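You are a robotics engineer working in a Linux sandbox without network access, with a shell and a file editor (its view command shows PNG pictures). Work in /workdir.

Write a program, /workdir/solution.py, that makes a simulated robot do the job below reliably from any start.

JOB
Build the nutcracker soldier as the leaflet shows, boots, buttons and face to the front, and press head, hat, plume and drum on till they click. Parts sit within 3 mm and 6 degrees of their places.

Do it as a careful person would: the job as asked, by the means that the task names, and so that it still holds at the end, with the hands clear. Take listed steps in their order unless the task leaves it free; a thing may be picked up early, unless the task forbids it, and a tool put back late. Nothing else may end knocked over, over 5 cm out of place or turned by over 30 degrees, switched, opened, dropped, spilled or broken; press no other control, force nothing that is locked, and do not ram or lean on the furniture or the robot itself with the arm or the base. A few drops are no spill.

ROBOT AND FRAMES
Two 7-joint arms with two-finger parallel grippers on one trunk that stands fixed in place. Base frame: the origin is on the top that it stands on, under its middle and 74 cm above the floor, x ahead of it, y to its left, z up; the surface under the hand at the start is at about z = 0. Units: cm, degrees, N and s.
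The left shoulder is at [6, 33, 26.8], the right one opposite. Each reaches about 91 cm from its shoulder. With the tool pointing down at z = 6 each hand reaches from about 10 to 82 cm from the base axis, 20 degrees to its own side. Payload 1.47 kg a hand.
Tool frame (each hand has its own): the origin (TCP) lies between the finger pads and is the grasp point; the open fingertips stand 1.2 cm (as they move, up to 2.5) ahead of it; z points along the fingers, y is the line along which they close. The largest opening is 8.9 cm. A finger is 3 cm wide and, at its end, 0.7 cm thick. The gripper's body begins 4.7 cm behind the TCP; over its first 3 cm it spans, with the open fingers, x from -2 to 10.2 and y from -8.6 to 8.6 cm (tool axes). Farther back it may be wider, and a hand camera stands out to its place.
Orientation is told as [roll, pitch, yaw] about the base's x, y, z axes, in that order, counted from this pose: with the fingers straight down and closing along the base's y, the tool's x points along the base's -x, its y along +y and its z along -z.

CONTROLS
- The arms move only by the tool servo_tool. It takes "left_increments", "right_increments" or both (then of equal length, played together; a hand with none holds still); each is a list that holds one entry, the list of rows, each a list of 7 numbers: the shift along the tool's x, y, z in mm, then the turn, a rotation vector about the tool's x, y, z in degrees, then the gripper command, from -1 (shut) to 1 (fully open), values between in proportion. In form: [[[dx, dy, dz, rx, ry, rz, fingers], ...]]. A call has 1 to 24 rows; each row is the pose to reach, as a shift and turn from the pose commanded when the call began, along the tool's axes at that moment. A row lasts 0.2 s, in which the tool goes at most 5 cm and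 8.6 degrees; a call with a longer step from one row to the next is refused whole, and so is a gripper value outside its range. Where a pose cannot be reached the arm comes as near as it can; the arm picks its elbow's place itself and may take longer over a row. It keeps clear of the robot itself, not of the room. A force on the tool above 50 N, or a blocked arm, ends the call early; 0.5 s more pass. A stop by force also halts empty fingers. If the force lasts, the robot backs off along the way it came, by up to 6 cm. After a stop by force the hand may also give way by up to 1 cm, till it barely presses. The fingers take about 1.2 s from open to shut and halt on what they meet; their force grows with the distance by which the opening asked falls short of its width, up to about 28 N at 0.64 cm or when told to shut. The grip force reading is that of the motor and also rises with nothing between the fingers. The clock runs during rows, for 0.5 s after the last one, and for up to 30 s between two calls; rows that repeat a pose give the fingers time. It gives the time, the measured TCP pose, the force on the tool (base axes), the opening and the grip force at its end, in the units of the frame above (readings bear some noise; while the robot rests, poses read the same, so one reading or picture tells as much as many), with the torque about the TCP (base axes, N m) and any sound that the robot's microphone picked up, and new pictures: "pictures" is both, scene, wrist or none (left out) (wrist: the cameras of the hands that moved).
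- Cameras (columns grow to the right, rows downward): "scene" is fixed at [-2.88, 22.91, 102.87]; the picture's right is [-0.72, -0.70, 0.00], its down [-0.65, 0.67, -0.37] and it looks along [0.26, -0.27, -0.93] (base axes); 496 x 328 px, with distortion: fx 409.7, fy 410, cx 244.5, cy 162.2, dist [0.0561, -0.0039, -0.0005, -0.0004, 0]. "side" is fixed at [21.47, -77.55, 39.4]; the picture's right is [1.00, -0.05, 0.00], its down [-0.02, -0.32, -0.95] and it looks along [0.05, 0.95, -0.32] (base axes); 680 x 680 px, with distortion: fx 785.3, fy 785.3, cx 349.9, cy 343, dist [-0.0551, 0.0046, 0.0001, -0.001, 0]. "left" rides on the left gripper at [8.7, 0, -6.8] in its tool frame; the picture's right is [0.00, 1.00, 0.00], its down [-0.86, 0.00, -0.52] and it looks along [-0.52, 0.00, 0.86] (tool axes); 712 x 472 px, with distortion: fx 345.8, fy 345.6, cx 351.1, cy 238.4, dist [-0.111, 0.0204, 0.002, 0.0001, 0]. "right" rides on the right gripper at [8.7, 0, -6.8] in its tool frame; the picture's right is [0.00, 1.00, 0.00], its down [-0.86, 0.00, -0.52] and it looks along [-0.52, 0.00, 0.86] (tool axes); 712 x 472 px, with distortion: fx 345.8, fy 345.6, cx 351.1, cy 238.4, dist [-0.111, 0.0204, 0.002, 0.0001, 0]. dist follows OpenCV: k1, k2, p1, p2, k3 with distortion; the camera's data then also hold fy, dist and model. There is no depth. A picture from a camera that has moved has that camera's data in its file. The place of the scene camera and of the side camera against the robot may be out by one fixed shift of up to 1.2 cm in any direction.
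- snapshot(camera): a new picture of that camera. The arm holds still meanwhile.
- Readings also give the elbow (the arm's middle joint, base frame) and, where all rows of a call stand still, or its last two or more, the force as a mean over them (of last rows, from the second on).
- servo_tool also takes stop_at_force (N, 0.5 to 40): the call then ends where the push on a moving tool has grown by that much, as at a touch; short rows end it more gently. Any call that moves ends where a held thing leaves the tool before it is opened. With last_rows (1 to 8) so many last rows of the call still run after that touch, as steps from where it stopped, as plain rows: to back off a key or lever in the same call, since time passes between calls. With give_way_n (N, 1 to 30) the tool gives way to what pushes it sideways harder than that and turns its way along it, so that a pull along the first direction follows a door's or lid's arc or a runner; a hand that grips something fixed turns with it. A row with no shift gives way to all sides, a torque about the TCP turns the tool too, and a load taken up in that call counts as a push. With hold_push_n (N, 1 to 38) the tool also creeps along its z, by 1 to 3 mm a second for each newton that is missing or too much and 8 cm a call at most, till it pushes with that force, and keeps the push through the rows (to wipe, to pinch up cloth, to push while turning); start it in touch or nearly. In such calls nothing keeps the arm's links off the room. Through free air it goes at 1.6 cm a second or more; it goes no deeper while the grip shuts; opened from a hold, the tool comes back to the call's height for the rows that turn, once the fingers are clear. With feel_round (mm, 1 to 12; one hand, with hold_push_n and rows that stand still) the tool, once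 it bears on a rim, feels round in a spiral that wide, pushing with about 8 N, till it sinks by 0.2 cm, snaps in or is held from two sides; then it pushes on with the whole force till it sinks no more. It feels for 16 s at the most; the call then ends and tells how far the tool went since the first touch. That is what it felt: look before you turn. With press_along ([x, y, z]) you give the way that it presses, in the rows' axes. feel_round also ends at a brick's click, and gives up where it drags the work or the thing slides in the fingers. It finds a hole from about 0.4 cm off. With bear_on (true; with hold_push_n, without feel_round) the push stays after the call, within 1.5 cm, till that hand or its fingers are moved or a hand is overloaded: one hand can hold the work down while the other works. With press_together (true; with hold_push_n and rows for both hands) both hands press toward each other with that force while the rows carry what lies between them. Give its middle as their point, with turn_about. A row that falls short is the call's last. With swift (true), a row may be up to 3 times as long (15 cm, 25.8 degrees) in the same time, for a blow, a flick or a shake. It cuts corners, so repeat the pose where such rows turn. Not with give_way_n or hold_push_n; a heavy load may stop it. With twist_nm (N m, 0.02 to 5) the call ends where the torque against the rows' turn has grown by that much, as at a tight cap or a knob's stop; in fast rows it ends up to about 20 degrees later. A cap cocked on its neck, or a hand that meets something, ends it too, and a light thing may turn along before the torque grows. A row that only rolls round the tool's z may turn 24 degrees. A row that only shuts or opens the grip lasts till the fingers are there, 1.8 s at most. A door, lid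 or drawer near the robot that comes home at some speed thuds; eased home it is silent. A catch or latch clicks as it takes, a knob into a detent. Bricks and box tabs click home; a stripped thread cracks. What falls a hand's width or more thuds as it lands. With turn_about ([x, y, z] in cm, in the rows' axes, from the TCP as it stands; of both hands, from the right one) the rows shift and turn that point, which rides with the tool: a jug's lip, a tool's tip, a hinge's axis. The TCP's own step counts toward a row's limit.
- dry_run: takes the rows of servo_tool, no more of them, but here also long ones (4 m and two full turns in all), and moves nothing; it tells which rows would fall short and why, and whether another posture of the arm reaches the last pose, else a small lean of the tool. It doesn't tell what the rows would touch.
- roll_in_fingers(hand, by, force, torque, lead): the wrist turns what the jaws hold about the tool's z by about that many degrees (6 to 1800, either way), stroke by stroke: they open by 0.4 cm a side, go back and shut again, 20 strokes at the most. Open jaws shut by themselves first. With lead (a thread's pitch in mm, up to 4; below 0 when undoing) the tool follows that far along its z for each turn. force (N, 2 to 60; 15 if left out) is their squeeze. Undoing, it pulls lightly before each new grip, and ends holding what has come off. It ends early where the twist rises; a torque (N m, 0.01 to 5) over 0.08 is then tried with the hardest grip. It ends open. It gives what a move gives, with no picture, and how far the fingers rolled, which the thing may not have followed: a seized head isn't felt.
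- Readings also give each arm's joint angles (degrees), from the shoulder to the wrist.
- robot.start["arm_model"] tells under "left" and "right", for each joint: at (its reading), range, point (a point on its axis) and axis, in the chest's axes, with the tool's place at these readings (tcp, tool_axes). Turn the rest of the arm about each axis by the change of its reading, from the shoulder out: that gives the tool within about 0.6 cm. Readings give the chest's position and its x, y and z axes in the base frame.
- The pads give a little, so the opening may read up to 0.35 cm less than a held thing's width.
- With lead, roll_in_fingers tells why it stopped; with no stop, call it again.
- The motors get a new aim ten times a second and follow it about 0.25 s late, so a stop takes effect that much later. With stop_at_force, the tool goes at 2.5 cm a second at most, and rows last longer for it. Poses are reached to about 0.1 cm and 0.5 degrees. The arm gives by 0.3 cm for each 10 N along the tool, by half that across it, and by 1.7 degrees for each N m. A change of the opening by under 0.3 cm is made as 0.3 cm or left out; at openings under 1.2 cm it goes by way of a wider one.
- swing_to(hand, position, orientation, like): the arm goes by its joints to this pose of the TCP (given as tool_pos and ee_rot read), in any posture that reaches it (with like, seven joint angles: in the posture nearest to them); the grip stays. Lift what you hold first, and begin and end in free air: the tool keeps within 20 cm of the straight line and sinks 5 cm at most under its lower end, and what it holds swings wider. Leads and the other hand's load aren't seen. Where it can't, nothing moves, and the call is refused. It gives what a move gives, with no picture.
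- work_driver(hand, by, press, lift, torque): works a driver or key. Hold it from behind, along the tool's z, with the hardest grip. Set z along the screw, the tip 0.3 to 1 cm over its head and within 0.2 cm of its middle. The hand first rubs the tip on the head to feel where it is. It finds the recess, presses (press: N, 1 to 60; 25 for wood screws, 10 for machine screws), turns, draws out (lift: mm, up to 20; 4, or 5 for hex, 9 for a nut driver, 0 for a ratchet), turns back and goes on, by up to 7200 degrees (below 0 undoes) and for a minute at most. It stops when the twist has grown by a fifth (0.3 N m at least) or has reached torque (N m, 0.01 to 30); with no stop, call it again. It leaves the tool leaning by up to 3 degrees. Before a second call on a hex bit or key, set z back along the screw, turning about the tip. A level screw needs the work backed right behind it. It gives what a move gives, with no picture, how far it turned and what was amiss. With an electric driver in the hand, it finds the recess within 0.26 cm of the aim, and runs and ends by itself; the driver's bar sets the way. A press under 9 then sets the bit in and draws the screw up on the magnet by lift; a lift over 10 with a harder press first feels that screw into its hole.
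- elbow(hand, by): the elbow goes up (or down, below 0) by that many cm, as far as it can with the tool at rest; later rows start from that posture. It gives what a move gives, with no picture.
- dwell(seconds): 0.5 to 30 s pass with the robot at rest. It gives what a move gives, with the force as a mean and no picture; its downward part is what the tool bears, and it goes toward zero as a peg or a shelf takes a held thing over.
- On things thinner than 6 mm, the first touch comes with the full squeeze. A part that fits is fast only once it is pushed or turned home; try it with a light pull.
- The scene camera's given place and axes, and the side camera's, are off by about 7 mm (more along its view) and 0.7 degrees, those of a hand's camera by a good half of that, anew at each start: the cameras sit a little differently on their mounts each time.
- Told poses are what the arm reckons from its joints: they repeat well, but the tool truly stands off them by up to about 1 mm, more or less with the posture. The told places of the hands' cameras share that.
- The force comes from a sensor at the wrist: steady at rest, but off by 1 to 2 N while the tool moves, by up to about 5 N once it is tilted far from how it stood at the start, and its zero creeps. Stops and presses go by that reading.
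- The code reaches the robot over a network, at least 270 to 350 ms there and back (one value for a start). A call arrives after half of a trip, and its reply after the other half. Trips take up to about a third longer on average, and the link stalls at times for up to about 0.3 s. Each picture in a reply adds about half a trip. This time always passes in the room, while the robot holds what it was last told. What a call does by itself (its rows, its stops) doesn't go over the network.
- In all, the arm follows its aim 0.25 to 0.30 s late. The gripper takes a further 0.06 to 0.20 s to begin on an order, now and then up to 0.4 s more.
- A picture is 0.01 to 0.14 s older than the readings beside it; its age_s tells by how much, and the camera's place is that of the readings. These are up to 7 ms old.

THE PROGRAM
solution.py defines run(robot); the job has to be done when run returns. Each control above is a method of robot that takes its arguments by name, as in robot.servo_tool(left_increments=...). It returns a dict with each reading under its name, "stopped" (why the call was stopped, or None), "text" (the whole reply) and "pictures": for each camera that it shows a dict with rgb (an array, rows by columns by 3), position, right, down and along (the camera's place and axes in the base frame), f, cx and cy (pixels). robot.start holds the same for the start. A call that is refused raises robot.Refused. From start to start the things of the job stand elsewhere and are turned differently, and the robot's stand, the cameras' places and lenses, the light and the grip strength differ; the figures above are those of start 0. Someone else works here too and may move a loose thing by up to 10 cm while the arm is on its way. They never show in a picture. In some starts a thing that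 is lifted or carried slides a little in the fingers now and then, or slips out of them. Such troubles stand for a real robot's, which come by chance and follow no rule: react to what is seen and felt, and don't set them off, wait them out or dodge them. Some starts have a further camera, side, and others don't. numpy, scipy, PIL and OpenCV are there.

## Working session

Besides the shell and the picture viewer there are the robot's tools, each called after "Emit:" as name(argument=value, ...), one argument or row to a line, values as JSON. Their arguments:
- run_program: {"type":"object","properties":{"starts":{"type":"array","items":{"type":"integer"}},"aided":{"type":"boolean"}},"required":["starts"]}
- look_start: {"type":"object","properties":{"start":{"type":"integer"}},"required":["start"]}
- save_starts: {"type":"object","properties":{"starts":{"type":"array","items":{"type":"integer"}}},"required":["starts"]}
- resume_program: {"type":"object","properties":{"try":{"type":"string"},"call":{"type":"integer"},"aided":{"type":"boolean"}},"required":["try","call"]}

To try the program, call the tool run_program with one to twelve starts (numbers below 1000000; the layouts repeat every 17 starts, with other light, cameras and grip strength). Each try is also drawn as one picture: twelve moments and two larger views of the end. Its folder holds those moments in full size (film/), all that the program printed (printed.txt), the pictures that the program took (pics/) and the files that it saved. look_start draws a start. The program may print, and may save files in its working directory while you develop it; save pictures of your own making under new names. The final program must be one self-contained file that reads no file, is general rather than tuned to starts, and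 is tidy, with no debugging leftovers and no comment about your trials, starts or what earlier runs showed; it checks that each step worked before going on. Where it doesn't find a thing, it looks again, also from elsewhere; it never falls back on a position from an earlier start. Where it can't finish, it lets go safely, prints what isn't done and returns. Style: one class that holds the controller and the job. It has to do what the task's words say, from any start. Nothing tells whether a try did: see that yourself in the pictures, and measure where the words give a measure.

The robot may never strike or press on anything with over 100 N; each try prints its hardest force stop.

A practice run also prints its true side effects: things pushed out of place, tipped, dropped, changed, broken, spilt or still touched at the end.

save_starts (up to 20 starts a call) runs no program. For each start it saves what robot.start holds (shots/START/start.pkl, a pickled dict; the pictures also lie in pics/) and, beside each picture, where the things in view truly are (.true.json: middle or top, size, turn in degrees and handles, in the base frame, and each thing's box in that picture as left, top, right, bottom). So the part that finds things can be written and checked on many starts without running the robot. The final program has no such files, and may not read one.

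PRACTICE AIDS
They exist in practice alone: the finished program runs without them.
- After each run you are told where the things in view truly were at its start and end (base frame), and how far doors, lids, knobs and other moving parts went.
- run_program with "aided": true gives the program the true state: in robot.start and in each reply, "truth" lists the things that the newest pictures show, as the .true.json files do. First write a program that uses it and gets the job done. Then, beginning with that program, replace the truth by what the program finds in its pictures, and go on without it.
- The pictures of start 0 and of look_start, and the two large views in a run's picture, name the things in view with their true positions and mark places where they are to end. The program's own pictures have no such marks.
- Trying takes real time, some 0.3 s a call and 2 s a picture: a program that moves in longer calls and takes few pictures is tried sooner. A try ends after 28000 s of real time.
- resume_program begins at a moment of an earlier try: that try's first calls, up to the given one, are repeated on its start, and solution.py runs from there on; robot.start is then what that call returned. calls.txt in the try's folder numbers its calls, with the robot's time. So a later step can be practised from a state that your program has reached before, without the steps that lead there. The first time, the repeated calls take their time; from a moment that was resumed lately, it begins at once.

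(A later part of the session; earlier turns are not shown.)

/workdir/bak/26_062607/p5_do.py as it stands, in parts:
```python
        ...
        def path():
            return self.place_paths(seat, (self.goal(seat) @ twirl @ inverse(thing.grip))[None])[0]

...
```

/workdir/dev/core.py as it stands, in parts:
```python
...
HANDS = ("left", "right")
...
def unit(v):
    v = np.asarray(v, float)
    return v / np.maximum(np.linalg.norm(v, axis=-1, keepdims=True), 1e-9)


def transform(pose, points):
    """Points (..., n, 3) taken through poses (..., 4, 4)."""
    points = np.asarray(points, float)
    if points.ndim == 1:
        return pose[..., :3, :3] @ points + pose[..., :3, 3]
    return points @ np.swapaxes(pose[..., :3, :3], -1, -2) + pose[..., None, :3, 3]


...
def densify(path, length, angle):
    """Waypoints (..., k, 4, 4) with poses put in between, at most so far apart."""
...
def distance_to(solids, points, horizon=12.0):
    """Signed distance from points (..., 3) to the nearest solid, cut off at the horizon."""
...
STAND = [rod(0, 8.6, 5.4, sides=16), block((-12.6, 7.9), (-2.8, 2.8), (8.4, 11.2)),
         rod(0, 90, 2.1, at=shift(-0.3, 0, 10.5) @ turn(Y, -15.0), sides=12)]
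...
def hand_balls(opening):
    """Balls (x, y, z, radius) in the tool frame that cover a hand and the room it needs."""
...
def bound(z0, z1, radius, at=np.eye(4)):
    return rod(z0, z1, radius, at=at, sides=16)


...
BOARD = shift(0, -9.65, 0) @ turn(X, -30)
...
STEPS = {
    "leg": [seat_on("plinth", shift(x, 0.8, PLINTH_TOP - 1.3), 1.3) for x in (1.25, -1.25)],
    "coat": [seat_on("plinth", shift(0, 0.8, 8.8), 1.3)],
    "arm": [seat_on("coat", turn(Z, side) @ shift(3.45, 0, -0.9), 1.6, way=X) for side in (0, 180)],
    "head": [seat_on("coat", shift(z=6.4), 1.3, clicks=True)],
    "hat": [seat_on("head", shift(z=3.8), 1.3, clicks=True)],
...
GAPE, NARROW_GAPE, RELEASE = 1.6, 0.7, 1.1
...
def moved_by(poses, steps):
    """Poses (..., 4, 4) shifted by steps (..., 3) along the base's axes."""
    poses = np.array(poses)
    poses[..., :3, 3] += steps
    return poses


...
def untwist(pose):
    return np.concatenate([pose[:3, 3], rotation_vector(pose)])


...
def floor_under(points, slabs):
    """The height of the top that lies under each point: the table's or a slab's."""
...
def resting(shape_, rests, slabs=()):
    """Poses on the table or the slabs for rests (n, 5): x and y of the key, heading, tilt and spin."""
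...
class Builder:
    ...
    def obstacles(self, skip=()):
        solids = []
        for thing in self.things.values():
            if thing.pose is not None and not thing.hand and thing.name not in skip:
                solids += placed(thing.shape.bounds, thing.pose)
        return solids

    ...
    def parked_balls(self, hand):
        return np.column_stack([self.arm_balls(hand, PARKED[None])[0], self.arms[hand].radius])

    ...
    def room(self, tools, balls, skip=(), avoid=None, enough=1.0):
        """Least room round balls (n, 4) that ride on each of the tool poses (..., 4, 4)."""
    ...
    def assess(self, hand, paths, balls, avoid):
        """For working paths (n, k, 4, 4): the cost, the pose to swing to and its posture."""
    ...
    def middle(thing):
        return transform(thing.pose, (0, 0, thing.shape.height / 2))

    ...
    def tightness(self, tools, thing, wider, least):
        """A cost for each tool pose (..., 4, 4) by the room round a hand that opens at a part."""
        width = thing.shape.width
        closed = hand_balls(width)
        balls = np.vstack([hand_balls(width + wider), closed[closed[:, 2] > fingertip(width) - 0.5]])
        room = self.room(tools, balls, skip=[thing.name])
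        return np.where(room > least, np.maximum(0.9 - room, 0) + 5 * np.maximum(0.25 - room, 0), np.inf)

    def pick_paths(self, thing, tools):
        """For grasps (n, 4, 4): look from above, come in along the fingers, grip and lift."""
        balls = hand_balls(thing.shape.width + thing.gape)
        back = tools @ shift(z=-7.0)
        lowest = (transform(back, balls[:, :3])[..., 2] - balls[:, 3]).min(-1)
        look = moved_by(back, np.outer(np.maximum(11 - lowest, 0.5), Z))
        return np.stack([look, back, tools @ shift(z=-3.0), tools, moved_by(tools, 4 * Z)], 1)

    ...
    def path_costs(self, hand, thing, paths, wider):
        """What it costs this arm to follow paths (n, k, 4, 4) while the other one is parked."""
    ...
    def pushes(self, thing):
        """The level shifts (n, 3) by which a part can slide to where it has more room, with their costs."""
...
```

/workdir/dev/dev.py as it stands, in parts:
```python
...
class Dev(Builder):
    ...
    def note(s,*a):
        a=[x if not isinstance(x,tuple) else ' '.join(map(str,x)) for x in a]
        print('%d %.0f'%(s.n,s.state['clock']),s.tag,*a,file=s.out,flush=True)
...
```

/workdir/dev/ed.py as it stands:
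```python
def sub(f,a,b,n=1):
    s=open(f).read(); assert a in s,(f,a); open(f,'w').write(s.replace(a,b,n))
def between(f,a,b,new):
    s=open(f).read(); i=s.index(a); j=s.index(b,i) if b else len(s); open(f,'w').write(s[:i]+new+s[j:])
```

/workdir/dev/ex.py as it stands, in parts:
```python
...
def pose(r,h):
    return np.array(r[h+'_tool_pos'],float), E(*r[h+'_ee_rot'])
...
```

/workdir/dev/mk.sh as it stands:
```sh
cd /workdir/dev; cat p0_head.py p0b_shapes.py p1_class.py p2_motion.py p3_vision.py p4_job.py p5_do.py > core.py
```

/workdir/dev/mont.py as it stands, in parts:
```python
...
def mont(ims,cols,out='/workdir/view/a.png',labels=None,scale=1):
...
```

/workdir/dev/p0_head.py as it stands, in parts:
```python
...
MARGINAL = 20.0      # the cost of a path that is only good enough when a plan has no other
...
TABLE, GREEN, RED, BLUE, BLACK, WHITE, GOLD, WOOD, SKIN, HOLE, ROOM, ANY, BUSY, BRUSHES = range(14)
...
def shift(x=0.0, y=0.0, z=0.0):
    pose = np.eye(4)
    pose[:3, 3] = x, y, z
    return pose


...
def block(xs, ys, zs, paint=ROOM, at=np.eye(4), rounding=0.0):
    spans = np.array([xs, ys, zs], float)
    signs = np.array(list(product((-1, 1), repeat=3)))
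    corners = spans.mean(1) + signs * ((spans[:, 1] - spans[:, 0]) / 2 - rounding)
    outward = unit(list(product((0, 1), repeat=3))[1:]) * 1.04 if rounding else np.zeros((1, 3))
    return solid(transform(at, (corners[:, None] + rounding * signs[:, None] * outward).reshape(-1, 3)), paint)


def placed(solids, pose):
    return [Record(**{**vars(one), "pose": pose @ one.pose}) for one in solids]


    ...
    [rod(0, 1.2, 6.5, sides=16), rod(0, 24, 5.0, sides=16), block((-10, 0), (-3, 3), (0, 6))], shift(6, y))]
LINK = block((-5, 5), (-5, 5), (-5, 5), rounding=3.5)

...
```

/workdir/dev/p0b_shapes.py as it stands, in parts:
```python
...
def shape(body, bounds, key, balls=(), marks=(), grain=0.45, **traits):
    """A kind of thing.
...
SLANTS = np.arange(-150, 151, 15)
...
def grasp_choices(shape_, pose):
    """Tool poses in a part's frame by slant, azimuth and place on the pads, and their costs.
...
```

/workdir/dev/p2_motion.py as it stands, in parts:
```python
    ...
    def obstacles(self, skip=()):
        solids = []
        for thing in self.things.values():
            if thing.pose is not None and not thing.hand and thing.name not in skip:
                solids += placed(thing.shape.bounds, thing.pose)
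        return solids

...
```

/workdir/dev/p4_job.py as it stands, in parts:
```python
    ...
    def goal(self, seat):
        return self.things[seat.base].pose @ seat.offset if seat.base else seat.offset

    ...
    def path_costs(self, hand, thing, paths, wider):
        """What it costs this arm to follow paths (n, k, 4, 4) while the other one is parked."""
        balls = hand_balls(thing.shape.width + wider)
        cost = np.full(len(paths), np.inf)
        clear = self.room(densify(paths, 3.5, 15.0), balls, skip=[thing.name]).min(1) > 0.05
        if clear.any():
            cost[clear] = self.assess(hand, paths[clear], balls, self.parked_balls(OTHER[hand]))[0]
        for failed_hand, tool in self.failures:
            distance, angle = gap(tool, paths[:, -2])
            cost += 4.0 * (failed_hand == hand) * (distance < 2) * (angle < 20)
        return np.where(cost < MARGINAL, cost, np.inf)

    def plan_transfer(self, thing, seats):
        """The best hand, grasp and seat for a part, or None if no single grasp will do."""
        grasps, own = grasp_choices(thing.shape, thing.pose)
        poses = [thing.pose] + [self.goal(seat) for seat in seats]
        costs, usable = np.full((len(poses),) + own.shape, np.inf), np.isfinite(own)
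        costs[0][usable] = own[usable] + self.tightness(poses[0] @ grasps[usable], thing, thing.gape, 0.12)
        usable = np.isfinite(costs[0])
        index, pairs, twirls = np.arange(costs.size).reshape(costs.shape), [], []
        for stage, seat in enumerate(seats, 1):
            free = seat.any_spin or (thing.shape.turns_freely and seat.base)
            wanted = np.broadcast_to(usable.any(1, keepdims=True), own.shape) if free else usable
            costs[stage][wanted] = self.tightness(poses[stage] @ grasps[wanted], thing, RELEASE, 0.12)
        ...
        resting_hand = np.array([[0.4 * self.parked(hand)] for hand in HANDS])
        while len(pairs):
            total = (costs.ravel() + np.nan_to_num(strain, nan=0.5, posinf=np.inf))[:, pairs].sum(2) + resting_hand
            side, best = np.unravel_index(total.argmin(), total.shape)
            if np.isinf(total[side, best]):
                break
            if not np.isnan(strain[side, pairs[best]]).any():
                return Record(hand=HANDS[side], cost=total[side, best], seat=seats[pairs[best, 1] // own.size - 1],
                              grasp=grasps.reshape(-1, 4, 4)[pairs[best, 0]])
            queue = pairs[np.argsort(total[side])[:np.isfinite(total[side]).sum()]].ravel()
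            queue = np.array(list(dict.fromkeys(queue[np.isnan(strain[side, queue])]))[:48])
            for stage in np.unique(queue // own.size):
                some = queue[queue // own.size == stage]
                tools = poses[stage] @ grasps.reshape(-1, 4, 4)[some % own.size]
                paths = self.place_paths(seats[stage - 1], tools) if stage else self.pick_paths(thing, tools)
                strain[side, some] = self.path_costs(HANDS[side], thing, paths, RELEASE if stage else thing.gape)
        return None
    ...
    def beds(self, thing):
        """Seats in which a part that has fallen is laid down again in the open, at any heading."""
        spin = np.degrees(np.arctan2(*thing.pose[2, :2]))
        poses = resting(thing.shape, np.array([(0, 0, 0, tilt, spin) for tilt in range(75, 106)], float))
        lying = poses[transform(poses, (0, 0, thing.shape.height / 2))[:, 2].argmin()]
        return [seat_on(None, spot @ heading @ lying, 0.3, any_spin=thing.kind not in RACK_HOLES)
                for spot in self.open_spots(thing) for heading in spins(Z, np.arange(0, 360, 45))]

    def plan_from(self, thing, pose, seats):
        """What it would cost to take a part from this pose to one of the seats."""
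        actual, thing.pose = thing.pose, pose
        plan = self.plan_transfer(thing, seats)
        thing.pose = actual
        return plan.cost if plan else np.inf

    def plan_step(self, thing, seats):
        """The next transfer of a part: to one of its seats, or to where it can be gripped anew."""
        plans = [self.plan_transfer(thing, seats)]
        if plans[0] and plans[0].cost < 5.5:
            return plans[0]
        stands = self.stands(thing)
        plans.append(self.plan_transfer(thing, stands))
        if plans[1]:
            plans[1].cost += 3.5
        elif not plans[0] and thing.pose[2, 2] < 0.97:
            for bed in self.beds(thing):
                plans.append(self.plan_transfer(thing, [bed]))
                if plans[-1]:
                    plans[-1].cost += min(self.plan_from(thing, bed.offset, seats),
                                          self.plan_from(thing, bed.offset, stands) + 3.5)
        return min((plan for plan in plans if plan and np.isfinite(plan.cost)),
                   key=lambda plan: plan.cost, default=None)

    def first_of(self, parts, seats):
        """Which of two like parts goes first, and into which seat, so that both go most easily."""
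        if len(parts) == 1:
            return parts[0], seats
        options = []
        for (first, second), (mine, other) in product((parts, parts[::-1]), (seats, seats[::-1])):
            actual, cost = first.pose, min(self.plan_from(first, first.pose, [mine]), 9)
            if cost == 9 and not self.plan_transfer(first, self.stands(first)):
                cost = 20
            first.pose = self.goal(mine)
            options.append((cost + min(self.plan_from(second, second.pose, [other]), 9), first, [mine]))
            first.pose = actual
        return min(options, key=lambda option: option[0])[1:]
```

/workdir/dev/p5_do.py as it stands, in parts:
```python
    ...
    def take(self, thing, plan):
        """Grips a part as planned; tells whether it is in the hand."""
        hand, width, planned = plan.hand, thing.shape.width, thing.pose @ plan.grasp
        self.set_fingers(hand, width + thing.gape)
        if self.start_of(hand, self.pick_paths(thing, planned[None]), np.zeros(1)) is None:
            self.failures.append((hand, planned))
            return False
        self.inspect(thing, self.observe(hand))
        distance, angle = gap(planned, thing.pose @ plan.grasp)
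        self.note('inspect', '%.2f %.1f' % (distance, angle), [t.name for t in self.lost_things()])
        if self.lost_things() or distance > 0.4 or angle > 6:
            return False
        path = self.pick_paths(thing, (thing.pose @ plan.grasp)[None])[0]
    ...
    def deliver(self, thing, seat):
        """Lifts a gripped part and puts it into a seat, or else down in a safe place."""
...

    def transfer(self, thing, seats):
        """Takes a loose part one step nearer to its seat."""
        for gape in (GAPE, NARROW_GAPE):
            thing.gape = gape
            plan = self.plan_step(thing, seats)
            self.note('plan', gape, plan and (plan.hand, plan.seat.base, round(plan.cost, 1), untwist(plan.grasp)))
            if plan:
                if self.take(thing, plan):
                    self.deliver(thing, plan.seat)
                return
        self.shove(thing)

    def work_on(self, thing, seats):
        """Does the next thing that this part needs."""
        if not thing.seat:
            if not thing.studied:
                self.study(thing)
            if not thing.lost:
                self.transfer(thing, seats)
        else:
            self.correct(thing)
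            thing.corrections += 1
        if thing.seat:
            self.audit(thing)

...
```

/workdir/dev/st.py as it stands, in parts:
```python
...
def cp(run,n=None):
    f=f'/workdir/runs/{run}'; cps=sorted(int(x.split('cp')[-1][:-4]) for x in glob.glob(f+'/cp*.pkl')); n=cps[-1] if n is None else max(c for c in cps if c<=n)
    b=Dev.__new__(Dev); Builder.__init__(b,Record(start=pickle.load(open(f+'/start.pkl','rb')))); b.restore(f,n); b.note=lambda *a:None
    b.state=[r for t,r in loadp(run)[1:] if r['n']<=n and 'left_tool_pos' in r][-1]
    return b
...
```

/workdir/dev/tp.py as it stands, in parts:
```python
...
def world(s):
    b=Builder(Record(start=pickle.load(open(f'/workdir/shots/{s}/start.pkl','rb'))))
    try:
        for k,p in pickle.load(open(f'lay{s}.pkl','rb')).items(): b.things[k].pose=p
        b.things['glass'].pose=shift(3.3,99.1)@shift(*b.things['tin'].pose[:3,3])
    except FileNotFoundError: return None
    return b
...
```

```bash
cd /workdir/dev; export OMP_NUM_THREADS=1 OPENBLAS_NUM_THREADS=1; sed -n '/^def shape(/,/^def /p' p0b_shapes.py | head -40; sed -n '/^SHAPES/,/^THINGS/p' p0b_shapes.py | head -40; cat > q34.py <<'EOF'
from st import *
for run,n in (('024_start1003',310),('021_start0',208)):
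  b=cp(run,n); t=b.things['one arm']; print(b.middle(t),t.pose[:3,:3].T.round(2).tolist())
  g,own=grasp_choices(t.shape,t.pose); tools=t.pose@g
  level=np.abs(tools[...,2,1])<0.3
  for si,sl in enumerate(SLANTS):
    u=np.isfinite(own[si])&level[si]&(tools[si][...,2,2]<0)
    if not u.any(): continue
    T=tools[si][u]; w=t.shape.width; balls=hand_balls(w+1.6); r=b.room(T,balls,skip=[t.name]); c=b.tightness(T,t,1.6,.12); ok=np.isfinite(c)
    tab=(transform(T,balls[:,:3])[...,2]-balls[:,3]).min(1); cl=hand_balls(w); tab=np.minimum(tab,(transform(T,cl[:,:3])[...,2]-cl[:,3]).min(1))
    print(sl,u.sum(),'tableok',(tab>.12).sum(),'best tab %.2f'%tab.max(),'room %.2f'%r.max(),ok.sum(),[b.path_costs(h,t,b.pick_paths(t,T[ok]),1.6).min().round(1) for h in HANDS] if ok.any() else '', T[r.argmax(),:3,2],T[r.argmax(),:3,0])
EOF
python q34.py
```

```text
def shape(body, bounds, key, balls=(), marks=(), grain=0.45, **traits):
    """A kind of thing.

    body: how it looks. marks: what on the body shows which way it is turned. bounds: the room it
    takes. key: a paint and the height on its axis where that paint stands out. balls: (x, y, z,
    radius) that cover it while it is carried.
    """
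    solids = [*body, *marks]
    corners = np.vstack([one.points for one in solids])
    traits = {"turns_freely": False, "tilts": None, "width": 0.0, "front": (Z, 180), "joint": 1.0,
              "play": (0.04, 0.04, 0.3, 1.0, 1.0, 10.0), **traits}
    return Record(solids=solids, body=body, marks=marks and sampled(marks, solids, 0.12), bounds=bounds, key=key,
                  balls=np.array(balls), corners=corners[ConvexHull(corners).vertices], height=corners[:, 2].max(),
                  **vars(sampled(solids, solids, grain)), **traits)


def column(z0, z1, radius):
SHAPES = {
    "leaflet": shape(
        [block((-21, 21), (0, 0.3), (0.3, 30.5), ANY, BOARD)] + [
            block(across, (-0.02, 0.1), up, paint, BOARD) for across, up, paint in (
                ((12.5, 19.7), (4.1, 9.5), GREEN), ((5, 11), (2.2, 3.6), GREEN), ((-19, -13), (18.6, 20.4), GREEN),
                ((6.5, 9.7), (6.6, 9.1), RED), ((-0.8, 1.2), (21.4, 23.6), RED), ((7.2, 9), (10.7, 12.3), BLACK),
                ((-17.4, -15.1), (6.2, 8.4), BLACK), ((-14.7, -12.6), (11.8, 14), BLACK))],
        [block((-21.5, 21.5), (-0.3, 3), (0, 31), at=BOARD), block((-21, 21), (0, 12), (0, 16)),
         block((-90, 90), (12, 30), (0, 120))], ([GREEN], 0.0), grain=0.7),
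    "tin": shape([rod(0, 11.8, 5.4, BUSY)], [bound(0, 12.3, 6.0)], ([BUSY], 10.0), grain=1.3, turns_freely=True),
    "glass": shape([rod(2, 17, 0.9, BRUSHES), rod(17, 23, 0.9, BUSY)], [bound(0, 25, 7.0)], ([BRUSHES], 10.0),
                   grain=0.6, turns_freely=True),
    "rack": shape(
        [block((-6, 6), (-10, 10), (0, RACK_TOP), WOOD)]
        + [bore(x, y, RACK_TOP, radius) for x in (-3, 3) for y, radius in ((-7, 0.43), (0, 0.9))],
        [block((-6, 6), (-10, 10), (0, RACK_TOP))], ([WOOD], RACK_TOP), grain=0.9),
    "plinth": shape(
        [block((-7, 7), (-5.2, 5.2), (0, PLINTH_TOP), GREEN)],
        [block((-7, 7), (-5.2, 5.2), (0, PLINTH_TOP)), bound(PLINTH_TOP, 3.1, 0.4, shift(4.3, -2.8))],
        ([GREEN], PLINTH_TOP), grain=0.5,
        marks=[block((-6.6, 6.6), (-5.22, -5.1), (0.65, 1.1), GOLD), peg(PLINTH_TOP, 3.1, at=shift(4.3, -2.8)),
               bore(1.25, 0.8, PLINTH_TOP, 0.43), bore(-1.25, 0.8, PLINTH_TOP, 0.43),
               bore(-5.6, -1.2, PLINTH_TOP, 0.33)]),
    "leg": shape(
        [peg(1.3, 0), peg(8.3, 9.6), rod(1.3, 1.4, 1.05, WHITE), rod(1.31, 4.5, 1.06, BLACK),
         rod(4.5, 4.8, 1.08, GOLD), rod(4.8, 8.3, 1.05, WHITE)],
        [bound(0, 9.6, 0.4), bound(1.3, 8.3, 1.05), block((-0.9, 0.9), (-2.1, 0), (1.3, 2.4))],
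        ([BLACK], 3.0), column(2.2, 7.4, 1.05) + column(0.45, 1.2, 0.4) + column(8.4, 9.15, 0.4)
        + [(x, -1.5, 1.9, 0.6) for x in (-0.4, 0.4)],
        marks=[block((-0.9, 0.9), (-2.05, -0.2), (1.35, 2.33), BLACK, rounding=0.38)],
        grain=0.3, tilts=(50, 130), width=2.1, shaft=(1.4, 8.3), holds=(7.0, 6.1, 5.2, 4.0, 2.8), front=(-Y, 100)),
    "coat": shape(
        [lathe([(2.6, 0)] + rounded(2.6, 6.4, 0.3), RED), rod(0.01, 0.33, 2.63, GOLD), rod(1.2, 2.1, 2.62, BLACK),
         peg(6.4, 7.7)],
        [bound(0, 6.4, 2.6), bound(6.4, 7.7, 0.4)], ([RED], 4.0), drum_balls(0, 6.4, 2.6) + column(6.6, 7.3, 0.4),
        marks=[block((-0.57, 0.57), (-2.67, -2.3), (1.1, 2.2), GOLD)]
        + [dot(2.63, side * angle, z, size, paint) for side in (-1, 1) for angle, z, size, paint in
           ((90, 5.1, 0.43, HOLE), (31.5, 5.15, 0.25, GOLD), (27.2, 4.07, 0.25, GOLD), (22.7, 3.0, 0.25, GOLD))]
        + [rod(z - 0.08, z + 0.08, 2.625, GOLD, arc=(-22, 22)) for z in (3.0, 4.07, 5.15)],
        grain=0.3, tilts=(88, 92), width=5.2, shaft=(2.3, 6.1), holds=(4.6, 3.8), front=(-Y, 55),
[20.43 34.39  0.85] [[0.16, -0.97, 0.19], [0.03, -0.19, -0.98], [0.99, 0.16, -0.0]]
-150 142 tableok 0 best tab -4.29 room -8.63 0  [ 0.83  0.27 -0.48] [-0.53  0.14 -0.84]
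-135 116 tableok 0 best tab -1.08 room -7.35 0  [ 0.67  0.29 -0.68] [-0.73  0.07 -0.68]
-120 112 tableok 6 best tab 0.32 room -5.99 0  [ 0.46  0.3  -0.84] [-0.88 -0.01 -0.48]
-105 111 tableok 4 best tab 0.38 room -5.16 0  [ 0.21  0.29 -0.93] [-0.96 -0.09 -0.25]
-90 96 tableok 4 best tab 0.37 room -3.72 0  [-0.04  0.26 -0.97] [-0.99 -0.16  0.  ]
-75 106 tableok 4 best tab 0.38 room -0.49 0  [-0.3   0.21 -0.93] [-0.94 -0.22  0.25]
-60 94 tableok 6 best tab 0.32 room 0.19 4 [np.float64(inf), np.float64(inf)] [-0.5  -0.08 -0.87] [-0.85 -0.14  0.5 ]
-45 65 tableok 3 best tab 0.20 room 0.23 2 [np.float64(inf), np.float64(inf)] [-0.7  -0.11 -0.71] [-0.7  -0.11  0.71]
-30 40 tableok 5 best tab 0.33 room 0.12 0  [-0.86 -0.14 -0.5 ] [-0.49 -0.08  0.87]
-15 6 tableok 0 best tab -2.01 room -2.01 0  [-0.95 -0.15 -0.26] [-0.25 -0.04  0.97]
15 6 tableok 0 best tab -7.55 room -7.55 0  [-0.96 -0.09 -0.25] [ 0.21  0.29 -0.93]
30 40 tableok 0 best tab -4.33 room -4.33 0  [-0.84 -0.27 -0.48] [ 0.53 -0.14 -0.84]
45 65 tableok 0 best tab -1.13 room -1.13 0  [-0.7  -0.11 -0.71] [ 0.7   0.11 -0.71]
60 94 tableok 6 best tab 0.32 room 0.35 6 [np.float64(inf), np.float64(inf)] [-0.5  -0.08 -0.87] [ 0.85  0.14 -0.5 ]
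75 106 tableok 4 best tab 0.38 room 0.42 4 [np.float64(inf), np.float64(inf)] [-0.26 -0.04 -0.97] [ 0.95  0.15 -0.26]
90 96 tableok 4 best tab 0.37 room 0.41 2 [np.float64(inf), np.float64(inf)] [-0. -0. -1.] [ 0.99  0.16 -0.  ]
105 111 tableok 4 best tab 0.38 room -0.88 0  [ 0.21  0.29 -0.93] [0.96 0.09 0.25]
120 112 tableok 6 best tab 0.32 room -3.63 0  [ 0.46  0.3  -0.84] [0.88 0.01 0.48]
135 116 tableok 3 best tab 0.20 room -7.35 0  [ 0.67  0.29 -0.68] [ 0.73 -0.07  0.68]
150 142 tableok 6 best tab 0.33 room -8.63 0  [ 0.83  0.27 -0.48] [ 0.53 -0.14  0.84]
[20.46 34.42  0.84] [[0.16, -0.97, 0.21], [0.02, -0.2, -0.98], [0.99, 0.16, -0.01]]
-150 143 tableok 0 best tab -4.21 room -8.70 0  [ 0.83  0.26 -0.49] [-0.54  0.14 -0.83]
-135 115 tableok 0 best tab -1.00 room -7.34 0  [ 0.66  0.29 -0.69] [-0.73  0.07 -0.68]
-120 112 tableok 6 best tab 0.32 room -5.98 0  [ 0.45  0.3  -0.84] [-0.88 -0.01 -0.48]
-105 111 tableok 4 best tab 0.39 room -5.14 0  [ 0.21  0.29 -0.94] [-0.97 -0.09 -0.24]
-90 96 tableok 4 best tab 0.36 room -3.68 0  [-0.05  0.25 -0.97] [-0.99 -0.16  0.01]
-75 106 tableok 4 best tab 0.37 room -0.41 0  [-0.3   0.2  -0.93] [-0.94 -0.22  0.26]
-60 96 tableok 6 best tab 0.31 room 0.33 4 [np.float64(3.8), np.float64(inf)] [-0.5  -0.08 -0.86] [-0.85 -0.14  0.51]
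-45 66 tableok 3 best tab 0.19 room 0.22 3 [np.float64(inf), np.float64(inf)] [-0.7  -0.11 -0.7 ] [-0.69 -0.11  0.71]
-30 41 tableok 5 best tab 0.33 room 0.35 5 [np.float64(inf), np.float64(inf)] [-0.86 -0.14 -0.49] [-0.49 -0.08  0.87]
-15 6 tableok 0 best tab -2.08 room -2.08 0  [-0.96 -0.15 -0.25] [-0.25 -0.04  0.97]
15 6 tableok 0 best tab -7.63 room -7.63 0  [-0.97 -0.09 -0.24] [ 0.21  0.29 -0.94]
30 41 tableok 0 best tab -4.42 room -4.42 0  [-0.84 -0.27 -0.48] [ 0.52 -0.14 -0.84]
45 66 tableok 0 best tab -1.22 room -1.22 0  [-0.7  -0.11 -0.7 ] [ 0.69  0.11 -0.71]
60 96 tableok 6 best tab 0.31 room 0.34 6 [np.float64(3.0), np.float64(inf)] [-0.5  -0.08 -0.86] [ 0.85  0.14 -0.51]
75 106 tableok 4 best tab 0.37 room 0.41 4 [np.float64(4.8), np.float64(inf)] [-0.26 -0.04 -0.96] [ 0.95  0.15 -0.27]
90 96 tableok 4 best tab 0.36 room 0.39 2 [np.float64(inf), np.float64(0.5)] [-0.01 -0.   -1.  ] [ 0.99  0.16 -0.01]
105 111 tableok 4 best tab 0.39 room -0.79 0  [ 0.21  0.29 -0.94] [0.97 0.09 0.24]
120 112 tableok 6 best tab 0.32 room -3.55 0  [ 0.45  0.3  -0.84] [0.88 0.01 0.48]
135 115 tableok 3 best tab 0.20 room -7.34 0  [ 0.66  0.29 -0.69] [ 0.73 -0.07  0.68]
150 143 tableok 6 best tab 0.32 room -8.70 0  [ 0.83  0.26 -0.49] [ 0.54 -0.14  0.83]
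```

```bash
cd /workdir/dev; export OMP_NUM_THREADS=1 OPENBLAS_NUM_THREADS=1; cat > q35.py <<'EOF'
from st import *
for run,n in (('024_start1003',310),('021_start0',208)):
  b=cp(run,n); t=b.things['one arm']; print({k:(v.pose[:3,3].round(1).tolist(),round(np.degrees(np.arctan2(v.pose[1,0],v.pose[0,0])))) for k,v in b.things.items() if k in('rack','glass','staff','plume','plinth','leaflet')})
  g,own=grasp_choices(t.shape,t.pose); tools=t.pose@g; u=np.isfinite(own); T=tools[u]; T=T[np.isfinite(b.tightness(T,t,1.6,.12))]
  balls=hand_balls(t.shape.width+1.6); P=b.pick_paths(t,T); D=densify(P,3.5,15.); r=b.room(D,balls,skip=[t.name])
  for h in HANDS: print(h,b.assess(h,P,balls,b.parked_balls(OTHER[h]))[0])
  for k in range(0,len(T),2): print(T[k,:3,3],T[k,:3,2],T[k,:3,0],r[k])
EOF
python q35.py
```

```text
{'plinth': ([27.9, 0.7, 0.0], -99), 'rack': ([21.5, 21.9, 0.0], -90), 'leaflet': ([50.1, 3.4, -0.1], -92), 'staff': ([28.5, 19.0, 0.5], -90), 'plume': ([28.5, 25.0, 1.2], -90), 'glass': ([28.9, 49.0, -2.0], 0)}
left [22.1  22.1  22.17 22.16   inf   inf 20.45 20.45 20.44 20.44 20.57 20.32 24.79 24.78   inf   inf   inf   inf]
right [  inf   inf   inf   inf   inf   inf   inf   inf   inf   inf   inf   inf   inf   inf   inf   inf 20.25 20.25]
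[21.46 34.56  3.15] [-0.5  -0.08 -0.87] [-0.85 -0.14  0.5 ] [0.05 0.05 0.05 0.07 0.25 0.19 0.19 0.19]
[20.77 34.45  3.15] [-0.5  -0.08 -0.87] [-0.85 -0.14  0.5 ] [0.08 0.08 0.08 0.26 0.22 0.17 0.17 0.17]
[21.03 34.49  2.95] [-0.7  -0.11 -0.71] [-0.7  -0.11  0.71] [-0.63 -0.63 -0.63 -0.14  0.12  0.22  0.27  0.27]
[21.46 34.56  3.  ] [-0.5  -0.08 -0.87] [ 0.85  0.14 -0.5 ] [-0.07 -0.07 -0.07  0.08  0.25  0.19  0.19  0.19]
[20.77 34.45  3.  ] [-0.5  -0.08 -0.87] [ 0.85  0.14 -0.5 ] [0.09 0.09 0.09 0.17 0.22 0.17 0.17 0.17]
[19.58 34.26  3.  ] [-0.5  -0.08 -0.87] [ 0.85  0.14 -0.5 ] [0.24 0.24 0.24 0.21 0.18 0.2  0.54 0.54]
[20.47 34.4   2.98] [-0.26 -0.04 -0.97] [ 0.95  0.15 -0.26] [1.   1.   1.   1.   1.   0.27 1.   1.  ]
[19.28 34.21  2.98] [-0.26 -0.04 -0.97] [ 0.95  0.15 -0.26] [1.   1.   1.   1.   1.   0.27 1.   1.  ]
[20.14 34.35  2.72] [-0. -0. -1.] [ 0.99  0.16 -0.  ] [0.7  0.7  0.7  0.7  0.69 0.26 0.69 0.69]
{'plinth': ([27.9, 0.8, 0.0], -99), 'rack': ([21.4, 21.9, -0.0], -90), 'leaflet': ([50.1, 3.5, -0.1], -92), 'staff': ([28.5, 19.0, 0.5], -90), 'plume': ([28.6, 25.0, 1.2], -90), 'glass': ([29.0, 49.3, -2.0], 0)}
left [ 3.94  4.04  3.83  3.89   inf   inf   inf   inf   inf   inf   inf   inf 20.46 20.46  3.05  3.02  3.43  3.14  4.87  4.82   inf   inf   inf   inf]
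right [ inf  inf  inf  inf  inf  inf  inf  inf  inf  inf  inf  inf  inf  inf  inf  inf  inf  inf  inf  inf  inf  inf 0.47 0.47]
[21.5  34.59  3.13] [-0.5  -0.08 -0.86] [-0.85 -0.14  0.51] [0.31 0.31 0.31 0.31 0.35 0.54 0.33 0.48 0.48]
[20.81 34.48  3.14] [-0.5  -0.08 -0.86] [-0.85 -0.14  0.51] [0.36 0.36 0.36 0.36 0.55 0.51 0.33 0.45 0.45]
[21.76 34.63  2.93] [-0.7  -0.11 -0.7 ] [-0.69 -0.11  0.71] [-0.59 -0.59 -0.59 -0.59 -0.12  0.18  0.2   0.35  0.35]
[19.89 34.33  2.94] [-0.7  -0.11 -0.7 ] [-0.69 -0.11  0.71] [0.05 0.05 0.05 0.05 0.34 0.36 0.22 0.55 0.55]
[21.27 34.55  2.82] [-0.86 -0.14 -0.49] [-0.49 -0.08  0.87] [-0.54 -0.54 -0.54 -0.54 -0.47  0.13  0.34  0.4   0.4 ]
[20.08 34.36  2.83] [-0.86 -0.14 -0.49] [-0.49 -0.08  0.87] [-0.59 -0.59 -0.59 -0.59 -0.05  0.16  0.35  0.36  0.36]
[21.5  34.59  2.98] [-0.5  -0.08 -0.86] [ 0.85  0.14 -0.51] [0.19 0.19 0.19 0.19 0.37 0.54 0.18 0.48 0.48]
[20.81 34.48  2.99] [-0.5  -0.08 -0.86] [ 0.85  0.14 -0.51] [0.38 0.38 0.38 0.38 0.43 0.51 0.18 0.45 0.45]
[19.63 34.29  3.  ] [-0.5  -0.08 -0.86] [ 0.85  0.14 -0.51] [0.49 0.49 0.49 0.49 0.5  0.46 0.19 0.78 0.78]
[20.51 34.43  2.97] [-0.26 -0.04 -0.96] [ 0.95  0.15 -0.27] [1.   1.   1.   1.   1.   1.   0.25 1.   1.  ]
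[19.32 34.24  2.98] [-0.26 -0.04 -0.96] [ 0.95  0.15 -0.27] [1.   1.   1.   1.   1.   1.   0.26 1.   1.  ]
[20.18 34.38  2.71] [-0.01 -0.   -1.  ] [ 0.99  0.16 -0.01] [0.84 0.84 0.84 0.84 0.82 0.8  0.24 0.78 0.78]
```

```bash
cd /workdir/runs; for f in 01[3-9]*/notes.txt 02[014]*/notes.txt; do awk -v f=$f '/INJECT/{inj=$1} / plan /{p=$1} / grip /{g=$1} /DROPPED/{ if ($1-inj>3 || inj=="") printf "%s n%d %s %s sinceplan %d sincegrip %d\n", substr(f,1,length(f)-10),$1,$3,$4,$1-p,(g>p? $1-g : -1)}' $f; done; ls -d 01[3-9]* 02[014]* | wc -l; awk '$1>=88 && $1<=108' 024_start1004/notes.txt | cut -c1-160
```

```text
014_start16 n206 other arm sinceplan 11 sincegrip 1
014_start4 n71 coat DROPPED sinceplan 6 sincegrip -1
014_start6 n400 drum DROPPED sinceplan 7 sincegrip 1
019_start10 n69 other leg sinceplan 10 sincegrip -1
019_start10 n228 other arm sinceplan 10 sincegrip 1
019_start7 n129 other leg sinceplan 10 sincegrip 1
019_start8 n166 coat DROPPED sinceplan 7 sincegrip 1
021_start14 n155 coat DROPPED sinceplan 6 sincegrip -1
021_start16 n132 one leg sinceplan 9 sincegrip 1
021_start16 n311 one arm sinceplan 8 sincegrip 2
024_start1000 n379 hat DROPPED sinceplan 6 sincegrip -1
024_start1000 n658 drum DROPPED sinceplan 10 sincegrip 2
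024_start1003 n219 coat DROPPED sinceplan 6 sincegrip -1
024_start1004 n97 other leg sinceplan 6 sincegrip -1
024_start106 n142 one arm sinceplan 53 sincegrip 45
54
91 352 other leg plan 1.6 right None 10.5 [  0.49   2.09   2.17  53.46  42.3  -92.6 ]
93 386 other leg inspect 0.03 0.5 []
97 395 other leg DROPPED other leg
97 395 other leg STOP stopped in row 6 (right hand): the held thing left the tool; the comma
98 398 other leg recover ['other leg']
101 412 other leg refind other leg True [43.64 20.04  1.06] 90
107 437 other leg closely other leg True 3 [43.64 20.06  1.07] 90
107 437 other leg still lost []
```

```bash
cd /workdir/dev; export OMP_NUM_THREADS=1 OPENBLAS_NUM_THREADS=1; python - <<'EOF'
from ed import *
sub('p0b_shapes.py',"""block((-21, 21), (0, 12), (0, 16)),
         block((-90, 90), (12, 30), (0, 120))], ([GREEN]""","""block((-21, 21), (0, 12), (0, 16))],
        ([GREEN]""")
sub('p0_head.py',"LINK = block(","""# The wall to the left, and the wall ahead as counted from the leaflet that stands at it.
SIDE_WALL, BACK_WALL = block((-60, 90), (83, 99), (0, 150)), block((13.5, 30), (-90, 90), (0, 150))
LINK = block(""")
sub('p2_motion.py',"""        solids = []
        for thing in self.things.values():
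            if thing.pose is not None and not thing.hand""","""        leaflet = self.things["leaflet"].pose
        solids = [SIDE_WALL] + ([] if leaflet is None else placed([BACK_WALL], shift(leaflet[0, 3])))
        for thing in self.things.values():
            if thing.pose is not None and not thing.hand""")
sub('p4_job.py',"return np.where(cost < MARGINAL, cost, np.inf)","return np.where(cost < MARGINAL + 7, cost, np.inf)")
sub('p4_job.py',"""        grasps, own = grasp_choices(thing.shape, thing.pose)
        poses =""","""        if not seats:
            return None
        grasps, own = grasp_choices(thing.shape, thing.pose)
        poses =""")
EOF
sh mk.sh; grep -n "BOARD =" p0b_shapes.py; sed -n '/^    "arm": shape/,/^}/p' p0b_shapes.py; sed -n '/^def resting/,/^def /p' p0b_shapes.py; sed -n '/^def floor_under/,/^def /p' p0b_shapes.py; cat tp.py; grep -n "obstacles(" p*.py
```

```text
87:BOARD = shift(0, -9.65, 0) @ turn(X, -30)
    "arm": shape(
        [lathe(rounded(0.76, 0, -0.43) + [(0.76, 1.4)], WHITE), rod(1.4, 2.1, 0.85, GOLD), rod(2.1, 6.88, 0.82, RED),
         lathe([(0.84, 6.88)] + rounded(0.84, 7.4, 0.22), GOLD)],
        [bound(0, 7.4, 0.83), bound(0, 2.46, 0.4, ARM_PEG)], ([RED], 4.5),
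        column(0.8, 6.6, 0.82) + [(x, 0, 6, 0.45) for x in (-1.3, -2.05)],
        marks=[peg(0.6, 2.46, chamfer=0.17, at=ARM_PEG)],
        grain=0.25, tilts=(85, 105), width=1.65, shaft=(0.5, 7.2), holds=(5.9, 5.0, 4.1, 3.4, 2.2), front=(-X, 100),
        joint=6.0, play=(0.3, 0.03, 0.04, 5.0, 1.0, 0.5)),
    "head": shape(
        [rod(0, 3.8, 2.1, SKIN), peg(3.8, 5.1)],
        [bound(0, 3.8, 2.15), bound(3.8, 5.1, 0.4), block((-0.3, 0.3), (-2.66, -1.7), (1.7, 2.8)),
         block((-0.85, 0.85), (-2.44, -1.5), (0, 0.8))], ([SKIN, WHITE], 2.0),
        drum_balls(0, 3.8, 2.2) + column(4.0, 4.7, 0.4) + [(0, -2.2, 2.25, 0.6)],
        marks=[rod(0.32, 3.7, 2.19, WHITE, arc=(70, 290)),
               block((-0.3, 0.3), (-2.64, -1.7), (1.7, 2.8), SKIN, rounding=0.2),
               block((-0.85, 0.85), (-2.44, -1.5), (0, 0.8), WHITE, rounding=0.18),
               rod(0.86, 1.28, 2.12, WHITE, arc=(-19, 19)), rod(1.35, 1.65, 2.12, BLACK, arc=(-22, 22))]
        + [dot(2.12, side * 23.3, 2.72, 0.23, BLUE) for side in (-1, 1)],
        grain=0.28, tilts=(86, 94), width=4.3, shaft=(0.3, 3.7), holds=(1.8, 2.3, 2.8), front=(-Y, 70)),
    "hat": shape(
        [lathe([(2.29, 0)] + rounded(2.28, 3.8, 0.18), BLACK), rod(0.01, 0.73, 2.31, GOLD),
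         rod(3.1, 3.45, 2.31, GOLD), bore(0, 0, 3.8, 0.38)],
        [bound(0, 3.8, 2.3)], ([BLACK], 2.0), drum_balls(0, 3.8, 2.3),
        tilts=(88, 92), turns_freely=True, width=4.6, shaft=(0.2, 3.6), holds=(1.9, 2.4, 2.9)),
    "drum": shape(
        [rod(0, 2.4, 1.8, BLUE), rod(0.01, 0.35, 1.84, GOLD), rod(2.4, 2.75, 1.84, GOLD),
         rod(2.4, 2.77, 1.77, WHITE)],
        [bound(0, 2.8, 1.82)], ([BLUE, WHITE], 2.2), drum_balls(0, 2.8, 1.82),
        grain=0.4, tilts=(88, 92), turns_freely=True, width=3.65, shaft=(0.1, 2.7), holds=(1.7, 2.1, 2.5)),
    "plume": shape(
        [peg(1.2, 0, 0.3, 0.08), rod(1.2, 1.46, 0.7, GOLD, sides=16),
         lathe([(0.69, 1.46), (0.71, 2.45), (0.56, 3.2), (0.08, 3.86)], WHITE, sides=16)],
        [bound(0, 1.2, 0.3), bound(1.2, 3.86, 0.7)], ([WHITE], 2.5), column(0.35, 1.0, 0.3) + column(1.9, 3.1, 0.7),
        grain=0.2, tilts=(70, 110), turns_freely=True, width=1.4, shaft=(1.2, 2.9), holds=(2.3, 2.7, 3.1)),
    "staff": shape(
        [rod(0, 13.4, 0.3, GOLD, sides=16), lathe([(0.68, 13.4), (0.7, 14.8), (0.18, 15.6)], GOLD, sides=16)],
        [bound(0, 13.4, 0.3), bound(13.4, 15.6, 0.7)], ([GOLD], 9.0), column(0.35, 13.0, 0.32) + column(14, 14.9, 0.7),
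        grain=0.3, tilts=(86, 90), turns_freely=True, width=0.6, shaft=(3.0, 13.0), holds=(6.0, 8.0, 10.0)),
}
def resting(shape_, rests, slabs=()):
    """Poses on the table or the slabs for rests (n, 5): x and y of the key, heading, tilt and spin."""
    poses = spins(Z, rests[:, 2]) @ spins(X, rests[:, 3]) @ spins(Z, rests[:, 4])
    poses[:, :2, 3] = rests[:, :2] - shape_.key[1] * poses[:, :2, 2]
    points = transform(poses, np.vstack([shape_.corners, shape_.points[::12]]) if slabs else shape_.corners)
    poses[:, 2, 3] = (floor_under(points, slabs) - points[..., 2]).max(1)
    return poses


def end_for_end(shape_, rests):
def floor_under(points, slabs):
    """The height of the top that lies under each point: the table's or a slab's."""
    floor = np.zeros(points.shape[:-1])
    for slab in slabs:
        size = slab.shape.bounds[0].points.max(0)
        over = (np.abs(transform(inverse(slab.pose), points)[..., :2]) < size[:2] - 0.2).all(-1)
        floor = np.maximum(floor, size[2] * over)
    return floor


def resting(shape_, rests, slabs=()):
from tv import *
from truth import truth
def world(s):
    b=Builder(Record(start=pickle.load(open(f'/workdir/shots/{s}/start.pkl','rb'))))
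    try:
        for k,p in pickle.load(open(f'lay{s}.pkl','rb')).items(): b.things[k].pose=p
        b.things['glass'].pose=shift(3.3,99.1)@shift(*b.things['tin'].pose[:3,3])
    except FileNotFoundError: return None
    return b
def desc(b,t,p):
    if not p: return 'NONE'
    g=p.grasp; s=np.degrees(np.arctan2(g[2,0],-g[2,2])); az=np.degrees(np.arctan2(-g[0,1],g[1,1]))
    return '%s s%d a%d c%.1f'%(p.hand[0],round(s),round(az),p.cost)
if __name__=='__main__':
  for s in sys.argv[1:]:
    b=world(s); out=[]; T0=time.time()
    for kind,seats in STEPS.items():
        seats=list(seats)
        while any(t.kind==kind and not t.seat for t in b.things.values()):
            t,mine=b.first_of([t for t in b.things.values() if t.kind==kind and not t.seat],seats)
            o=kind+('L' if t.pose[2,2]<.9 else '')
            for k in range(3):
                p=b.plan_step(t,mine); o+=' '+desc(b,t,p)
                if not p or any(p.seat is x for x in seats): break
                o+=' >%s'%(p.seat.base or 'table'); t.pose=b.goal(p.seat)
            if kind in('leg','arm','head') or not p or p.cost>4: out.append(o)
            pass; seat=p.seat if p else seats[0]
            seats=[x for x in seats if x is not seat]; t.pose=b.goal(seat); t.seat=seat
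    print(s,'%.0fs'%(time.time()-T0),'|'.join(out),flush=True)
p2_motion.py:82:    def obstacles(self, skip=()):
p2_motion.py:110:        obstacles, horizon = self.obstacles(skip), balls[:, 3].max() + enough
p2_motion.py:136:        room = np.minimum(distance_to(self.obstacles() + STAND, outer), outer[..., 2])
p2_motion.py:343:        room = np.minimum(self.room_beside(centres, avoid), distance_to(self.obstacles() + STAND, centres))
p4_job.py:317:        room = distance_to(self.obstacles([thing.name]) + STAND, places, 15.0) - 0.05 * np.abs(places[:, 0] - 28)
p4_job.py:328:        return [seat for seat, room in zip(seats, distance_to(self.obstacles(["rack"]), mouths)) if room > 2.5]
p5_do.py:251:        obstacles = self.obstacles([thing.name] + beneath) + STAND
```

```bash
cd /workdir/dev; export OMP_NUM_THREADS=1 OPENBLAS_NUM_THREADS=1; python - <<'EOF'
from ed import *
between('p4_job.py','    def plan_step(self','    def first_of','''    def plan_step(self, thing, seats):
        """The next transfer of a part: to one of its seats, or to where it can be gripped anew."""
        plans = [self.plan_transfer(thing, seats)]
        if plans[0] and plans[0].cost < 5.5:
            return plans[0]
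        stands = self.stands(thing)
        plans.append(self.plan_transfer(thing, stands))
        if plans[1]:
            plans[1].cost += 3.5
        if thing.pose[2, 2] < 0.97 and all(not plan or plan.cost > MARGINAL for plan in plans):
            for bed in self.beds(thing):
                plans.append(self.plan_transfer(thing, [bed]))
                if plans[-1]:
                    plans[-1].cost += min(self.plan_from(thing, bed.offset, seats),
                                          self.plan_from(thing, bed.offset, stands) + 3.5)
        return min((plan for plan in plans if plan and np.isfinite(plan.cost)),
                   key=lambda plan: plan.cost, default=None)

''')
sub('p4_job.py',"grasp=grasps.reshape(-1, 4, 4)[pairs[best, 0]])","grasp=grasps.reshape(-1, 4, 4)[pairs[best, 0]], gape=thing.gape)")
between('p5_do.py','    def transfer(self','    def work_on','''    def transfer(self, thing, seats):
        """Takes a loose part one step nearer to its seat."""
        plans = []
        for thing.gape in (GAPE, NARROW_GAPE):
            if all(plan.cost > MARGINAL for plan in plans):
                plans += filter(None, [self.plan_step(thing, seats)])
        plan = min(plans, key=lambda each: each.cost - 6 * each.gape, default=None)
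        self.note('plan', plan and (plan.gape, plan.hand, plan.seat.base, round(plan.cost, 1), untwist(plan.grasp)))
        if not plan:
            self.shove(thing)
        elif self.take(thing, plan):
            self.deliver(thing, plan.seat)

''')
sub('p5_do.py',"""        hand, width, planned = plan.hand, thing.shape.width, thing.pose @ plan.grasp
""","""        hand, width, planned = plan.hand, thing.shape.width, thing.pose @ plan.grasp
        thing.gape = plan.gape
""")
sub('p5_do.py',"""        for thing.gape in (GAPE, NARROW_GAPE):
            if all(plan.cost > MARGINAL for plan in plans):
""","""        for gape in (GAPE, NARROW_GAPE):
            if all(plan.cost > MARGINAL for plan in plans):
                thing.gape = gape
""")
EOF
sh mk.sh; cat > fb.py <<'EOF'
"""benchmark: can a fallen part be had again?  usage: fb.py first last"""
from tp import *
from st import top
from mont import mont
LAY=[0,1,2,3,4,5,6,8,9,10,11,12,13,14,15,16]
class Stop(Exception): pass
def case(k):
    rng=np.random.default_rng(k); b=world(LAY[k%16]); b.note=lambda *a:None
    order=[]
    for kind,seats in STEPS.items():
        ts=[t for t in b.things.values() if t.kind==kind]; ts=[ts[i] for i in rng.permutation(len(ts))]; order+=list(zip(ts,seats))
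    j=rng.integers(len(order))
    for t,s in order[:j]: t.pose=b.goal(s); t.seat=s
    t=order[j][0]; c=b.middle(t); slabs=[b.things['rack'],b.things['plinth']]
    obs=b.obstacles([t.name,'leaflet','glass','tin'])+STAND+placed([block((-21,21),(0,.3),(0,30),at=BOARD),block((-21,21),(-5,12),(0,5))],b.things['leaflet'].pose)+placed([bound(0,15,3.5)],b.things['glass'].pose)+placed([bound(0,12,5.4)],b.things['tin'].pose)
    for _ in range(500):
        up=t.kind in('hat','drum','coat','head') and rng.random()<.3
        sp=rng.uniform(0,360) if t.kind not in('leg','arm','head') else rng.choice([90,270] if t.kind!='arm' else [0,180])+rng.normal()*8
        P=resting(t.shape,np.array([(0,0,rng.uniform(0,360),0 if up else tl,sp) for tl in range(80,101)],float)[[10]].repeat(1,0))[0]
        if not up:
            h=rng.uniform(0,360); Ps=resting(t.shape,np.array([(0,0,h,tl,sp) for tl in range(75,106)],float)); P=Ps[transform(Ps,(0,0,t.shape.height/2))[:,2].argmin()]
        P=moved_by(P,(c+rng.normal(size=3)*3-transform(P,(0,0,t.shape.height/2)))*[1,1,0]); pts=lambda P:transform(P,t.shape.points[::3])
        fl=floor_under(transform(P,(0,0,t.shape.height/2)),slabs); P=moved_by(P,fl*Z+.02*Z)
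        if distance_to(obs,pts(P)).min()<0: continue
        a=rng.uniform(0,6.28); d=np.array([np.cos(a),np.sin(a),0])*.1
        for _ in range(int(rng.exponential(7)*10)):
            Q=moved_by(P,d); f=floor_under(transform(Q,(0,0,t.shape.height/2)),slabs)
            if f<fl:
                for _ in range(80):
                    Q=moved_by(Q,d)
                    if distance_to(obs,pts(moved_by(Q,(f-fl)*Z))).min()>0: break
                else: break
                Q=moved_by(Q,(f-fl)*Z); fl=f
            if distance_to(obs,pts(Q)).min()<0: break
            P=Q
        t.pose=P; m=b.middle(t)
        if m[0]>-5 and m[1]<b.things['glass'].pose[1,3]+10: return b,t,order[j][1]
def pickable(b,t):
    g,own=grasp_choices(t.shape,t.pose); u=np.isfinite(own); best=np.inf
    for gape in (GAPE,NARROW_GAPE):
        t.gape=gape; c=b.tightness(t.pose@g[u],t,gape,.12); T=(t.pose@g[u])[np.isfinite(c)]; T=T[np.random.default_rng(0).permutation(len(T))[:160]]
        for i in range(0,len(T),20):
            for h in HANDS:
                x=b.path_costs(h,t,b.pick_paths(t,T[i:i+20]),gape).min(); best=min(best,x)
                if x<MARGINAL: return 'W' if gape==GAPE else 'N'
    return 'M' if best<np.inf else None
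def shove(b,t):
    got=[]; ch=b.cheapest
    def stop(*a): raise Stop
    b.set_fingers=stop; b.cheapest=lambda *a:(got.append(ch(*a)),got[-1])[1]
    try: b.shove(t); return None
    except Stop: pass
    finally: del b.cheapest
    p=min(filter(None,got),key=lambda e:e.cost); v=p.path[2,:3,3]-p.path[1,:3,3]; return v-unit(v)*.6
if __name__=='__main__':
  for k in (range(int(sys.argv[1]),int(sys.argv[2])) if sys.argv[1].isdigit() else map(int,sys.argv[2:])):
    b,t,seat=case(k); o=''; T0=time.time(); m=b.middle(t)
    for _ in range(5):
        r=pickable(b,t)
        if r: o+=r; break
        v=shove(b,t)
        if v is None: o+='X'; break
        o+='s'; t.pose=moved_by(t.pose,v)
    else: o+='X'
    print(k,t.kind,m.round(0),o,'%.0f'%(time.time()-T0),flush=True)
EOF
(python fb.py 0 200 > o1 2>&1 &) ; timeout 560 python fb.py 200 400 > o2 2>&1; sleep 5; cat o1 o2 | awk '{print $(NF-1)}' | sort | uniq -c; grep X o1 o2
```

```text
      2 M
      3 N
    318 W
      8 X
      1 sM
     25 sW
      2 sX
      2 ssW
      1 sssssX
o1:0 head [ 14. -38.   3.] X 2
o1:17 leg [46. 21.  1.] X 2
o1:48 arm [18. 40.  1.] sssssX 13
o1:95 leg [10.  5.  1.] X 2
o1:102 head [ 15. -33.   2.] X 1
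o1:112 plume [14. 33.  1.] sX 4
o1:113 plume [46. 34.  1.] X 2
o1:144 arm [1. 6. 1.] X 2
o1:145 leg [10. 26.  1.] X 2
o1:148 arm [13. 26.  1.] sX 3
o2:331 plume [55. 28.  1.] X 2
```

```bash
cd /workdir/dev; export OMP_NUM_THREADS=1 OPENBLAS_NUM_THREADS=1; cat o1 o2 | grep X | cut -d' ' -f1 | tr '\n' ' '; cat > q36.py <<'EOF'
from fb import *
K=list(map(int,sys.argv[1:])); ims=[]
for k in K:
    b,t,s=case(k); ims.append(top(b,t,10,15)); print(k,t.kind,np.isfinite(b.pushes(t)[1]).sum(),end='; ')
mont(ims,4,labels=list(map(str,K)))
EOF
python q36.py $(cat o1 o2 | grep X | cut -d' ' -f1)
```

```text
0 17 48 95 102 112 113 144 145 148 331 0 head 14; 17 leg 3; 48 arm 24; 95 leg 4; 102 head 15; 112 plume 15; 113 plume 14; 144 arm 13; 145 leg 13; 148 arm 8; 331 plume 13; 
```

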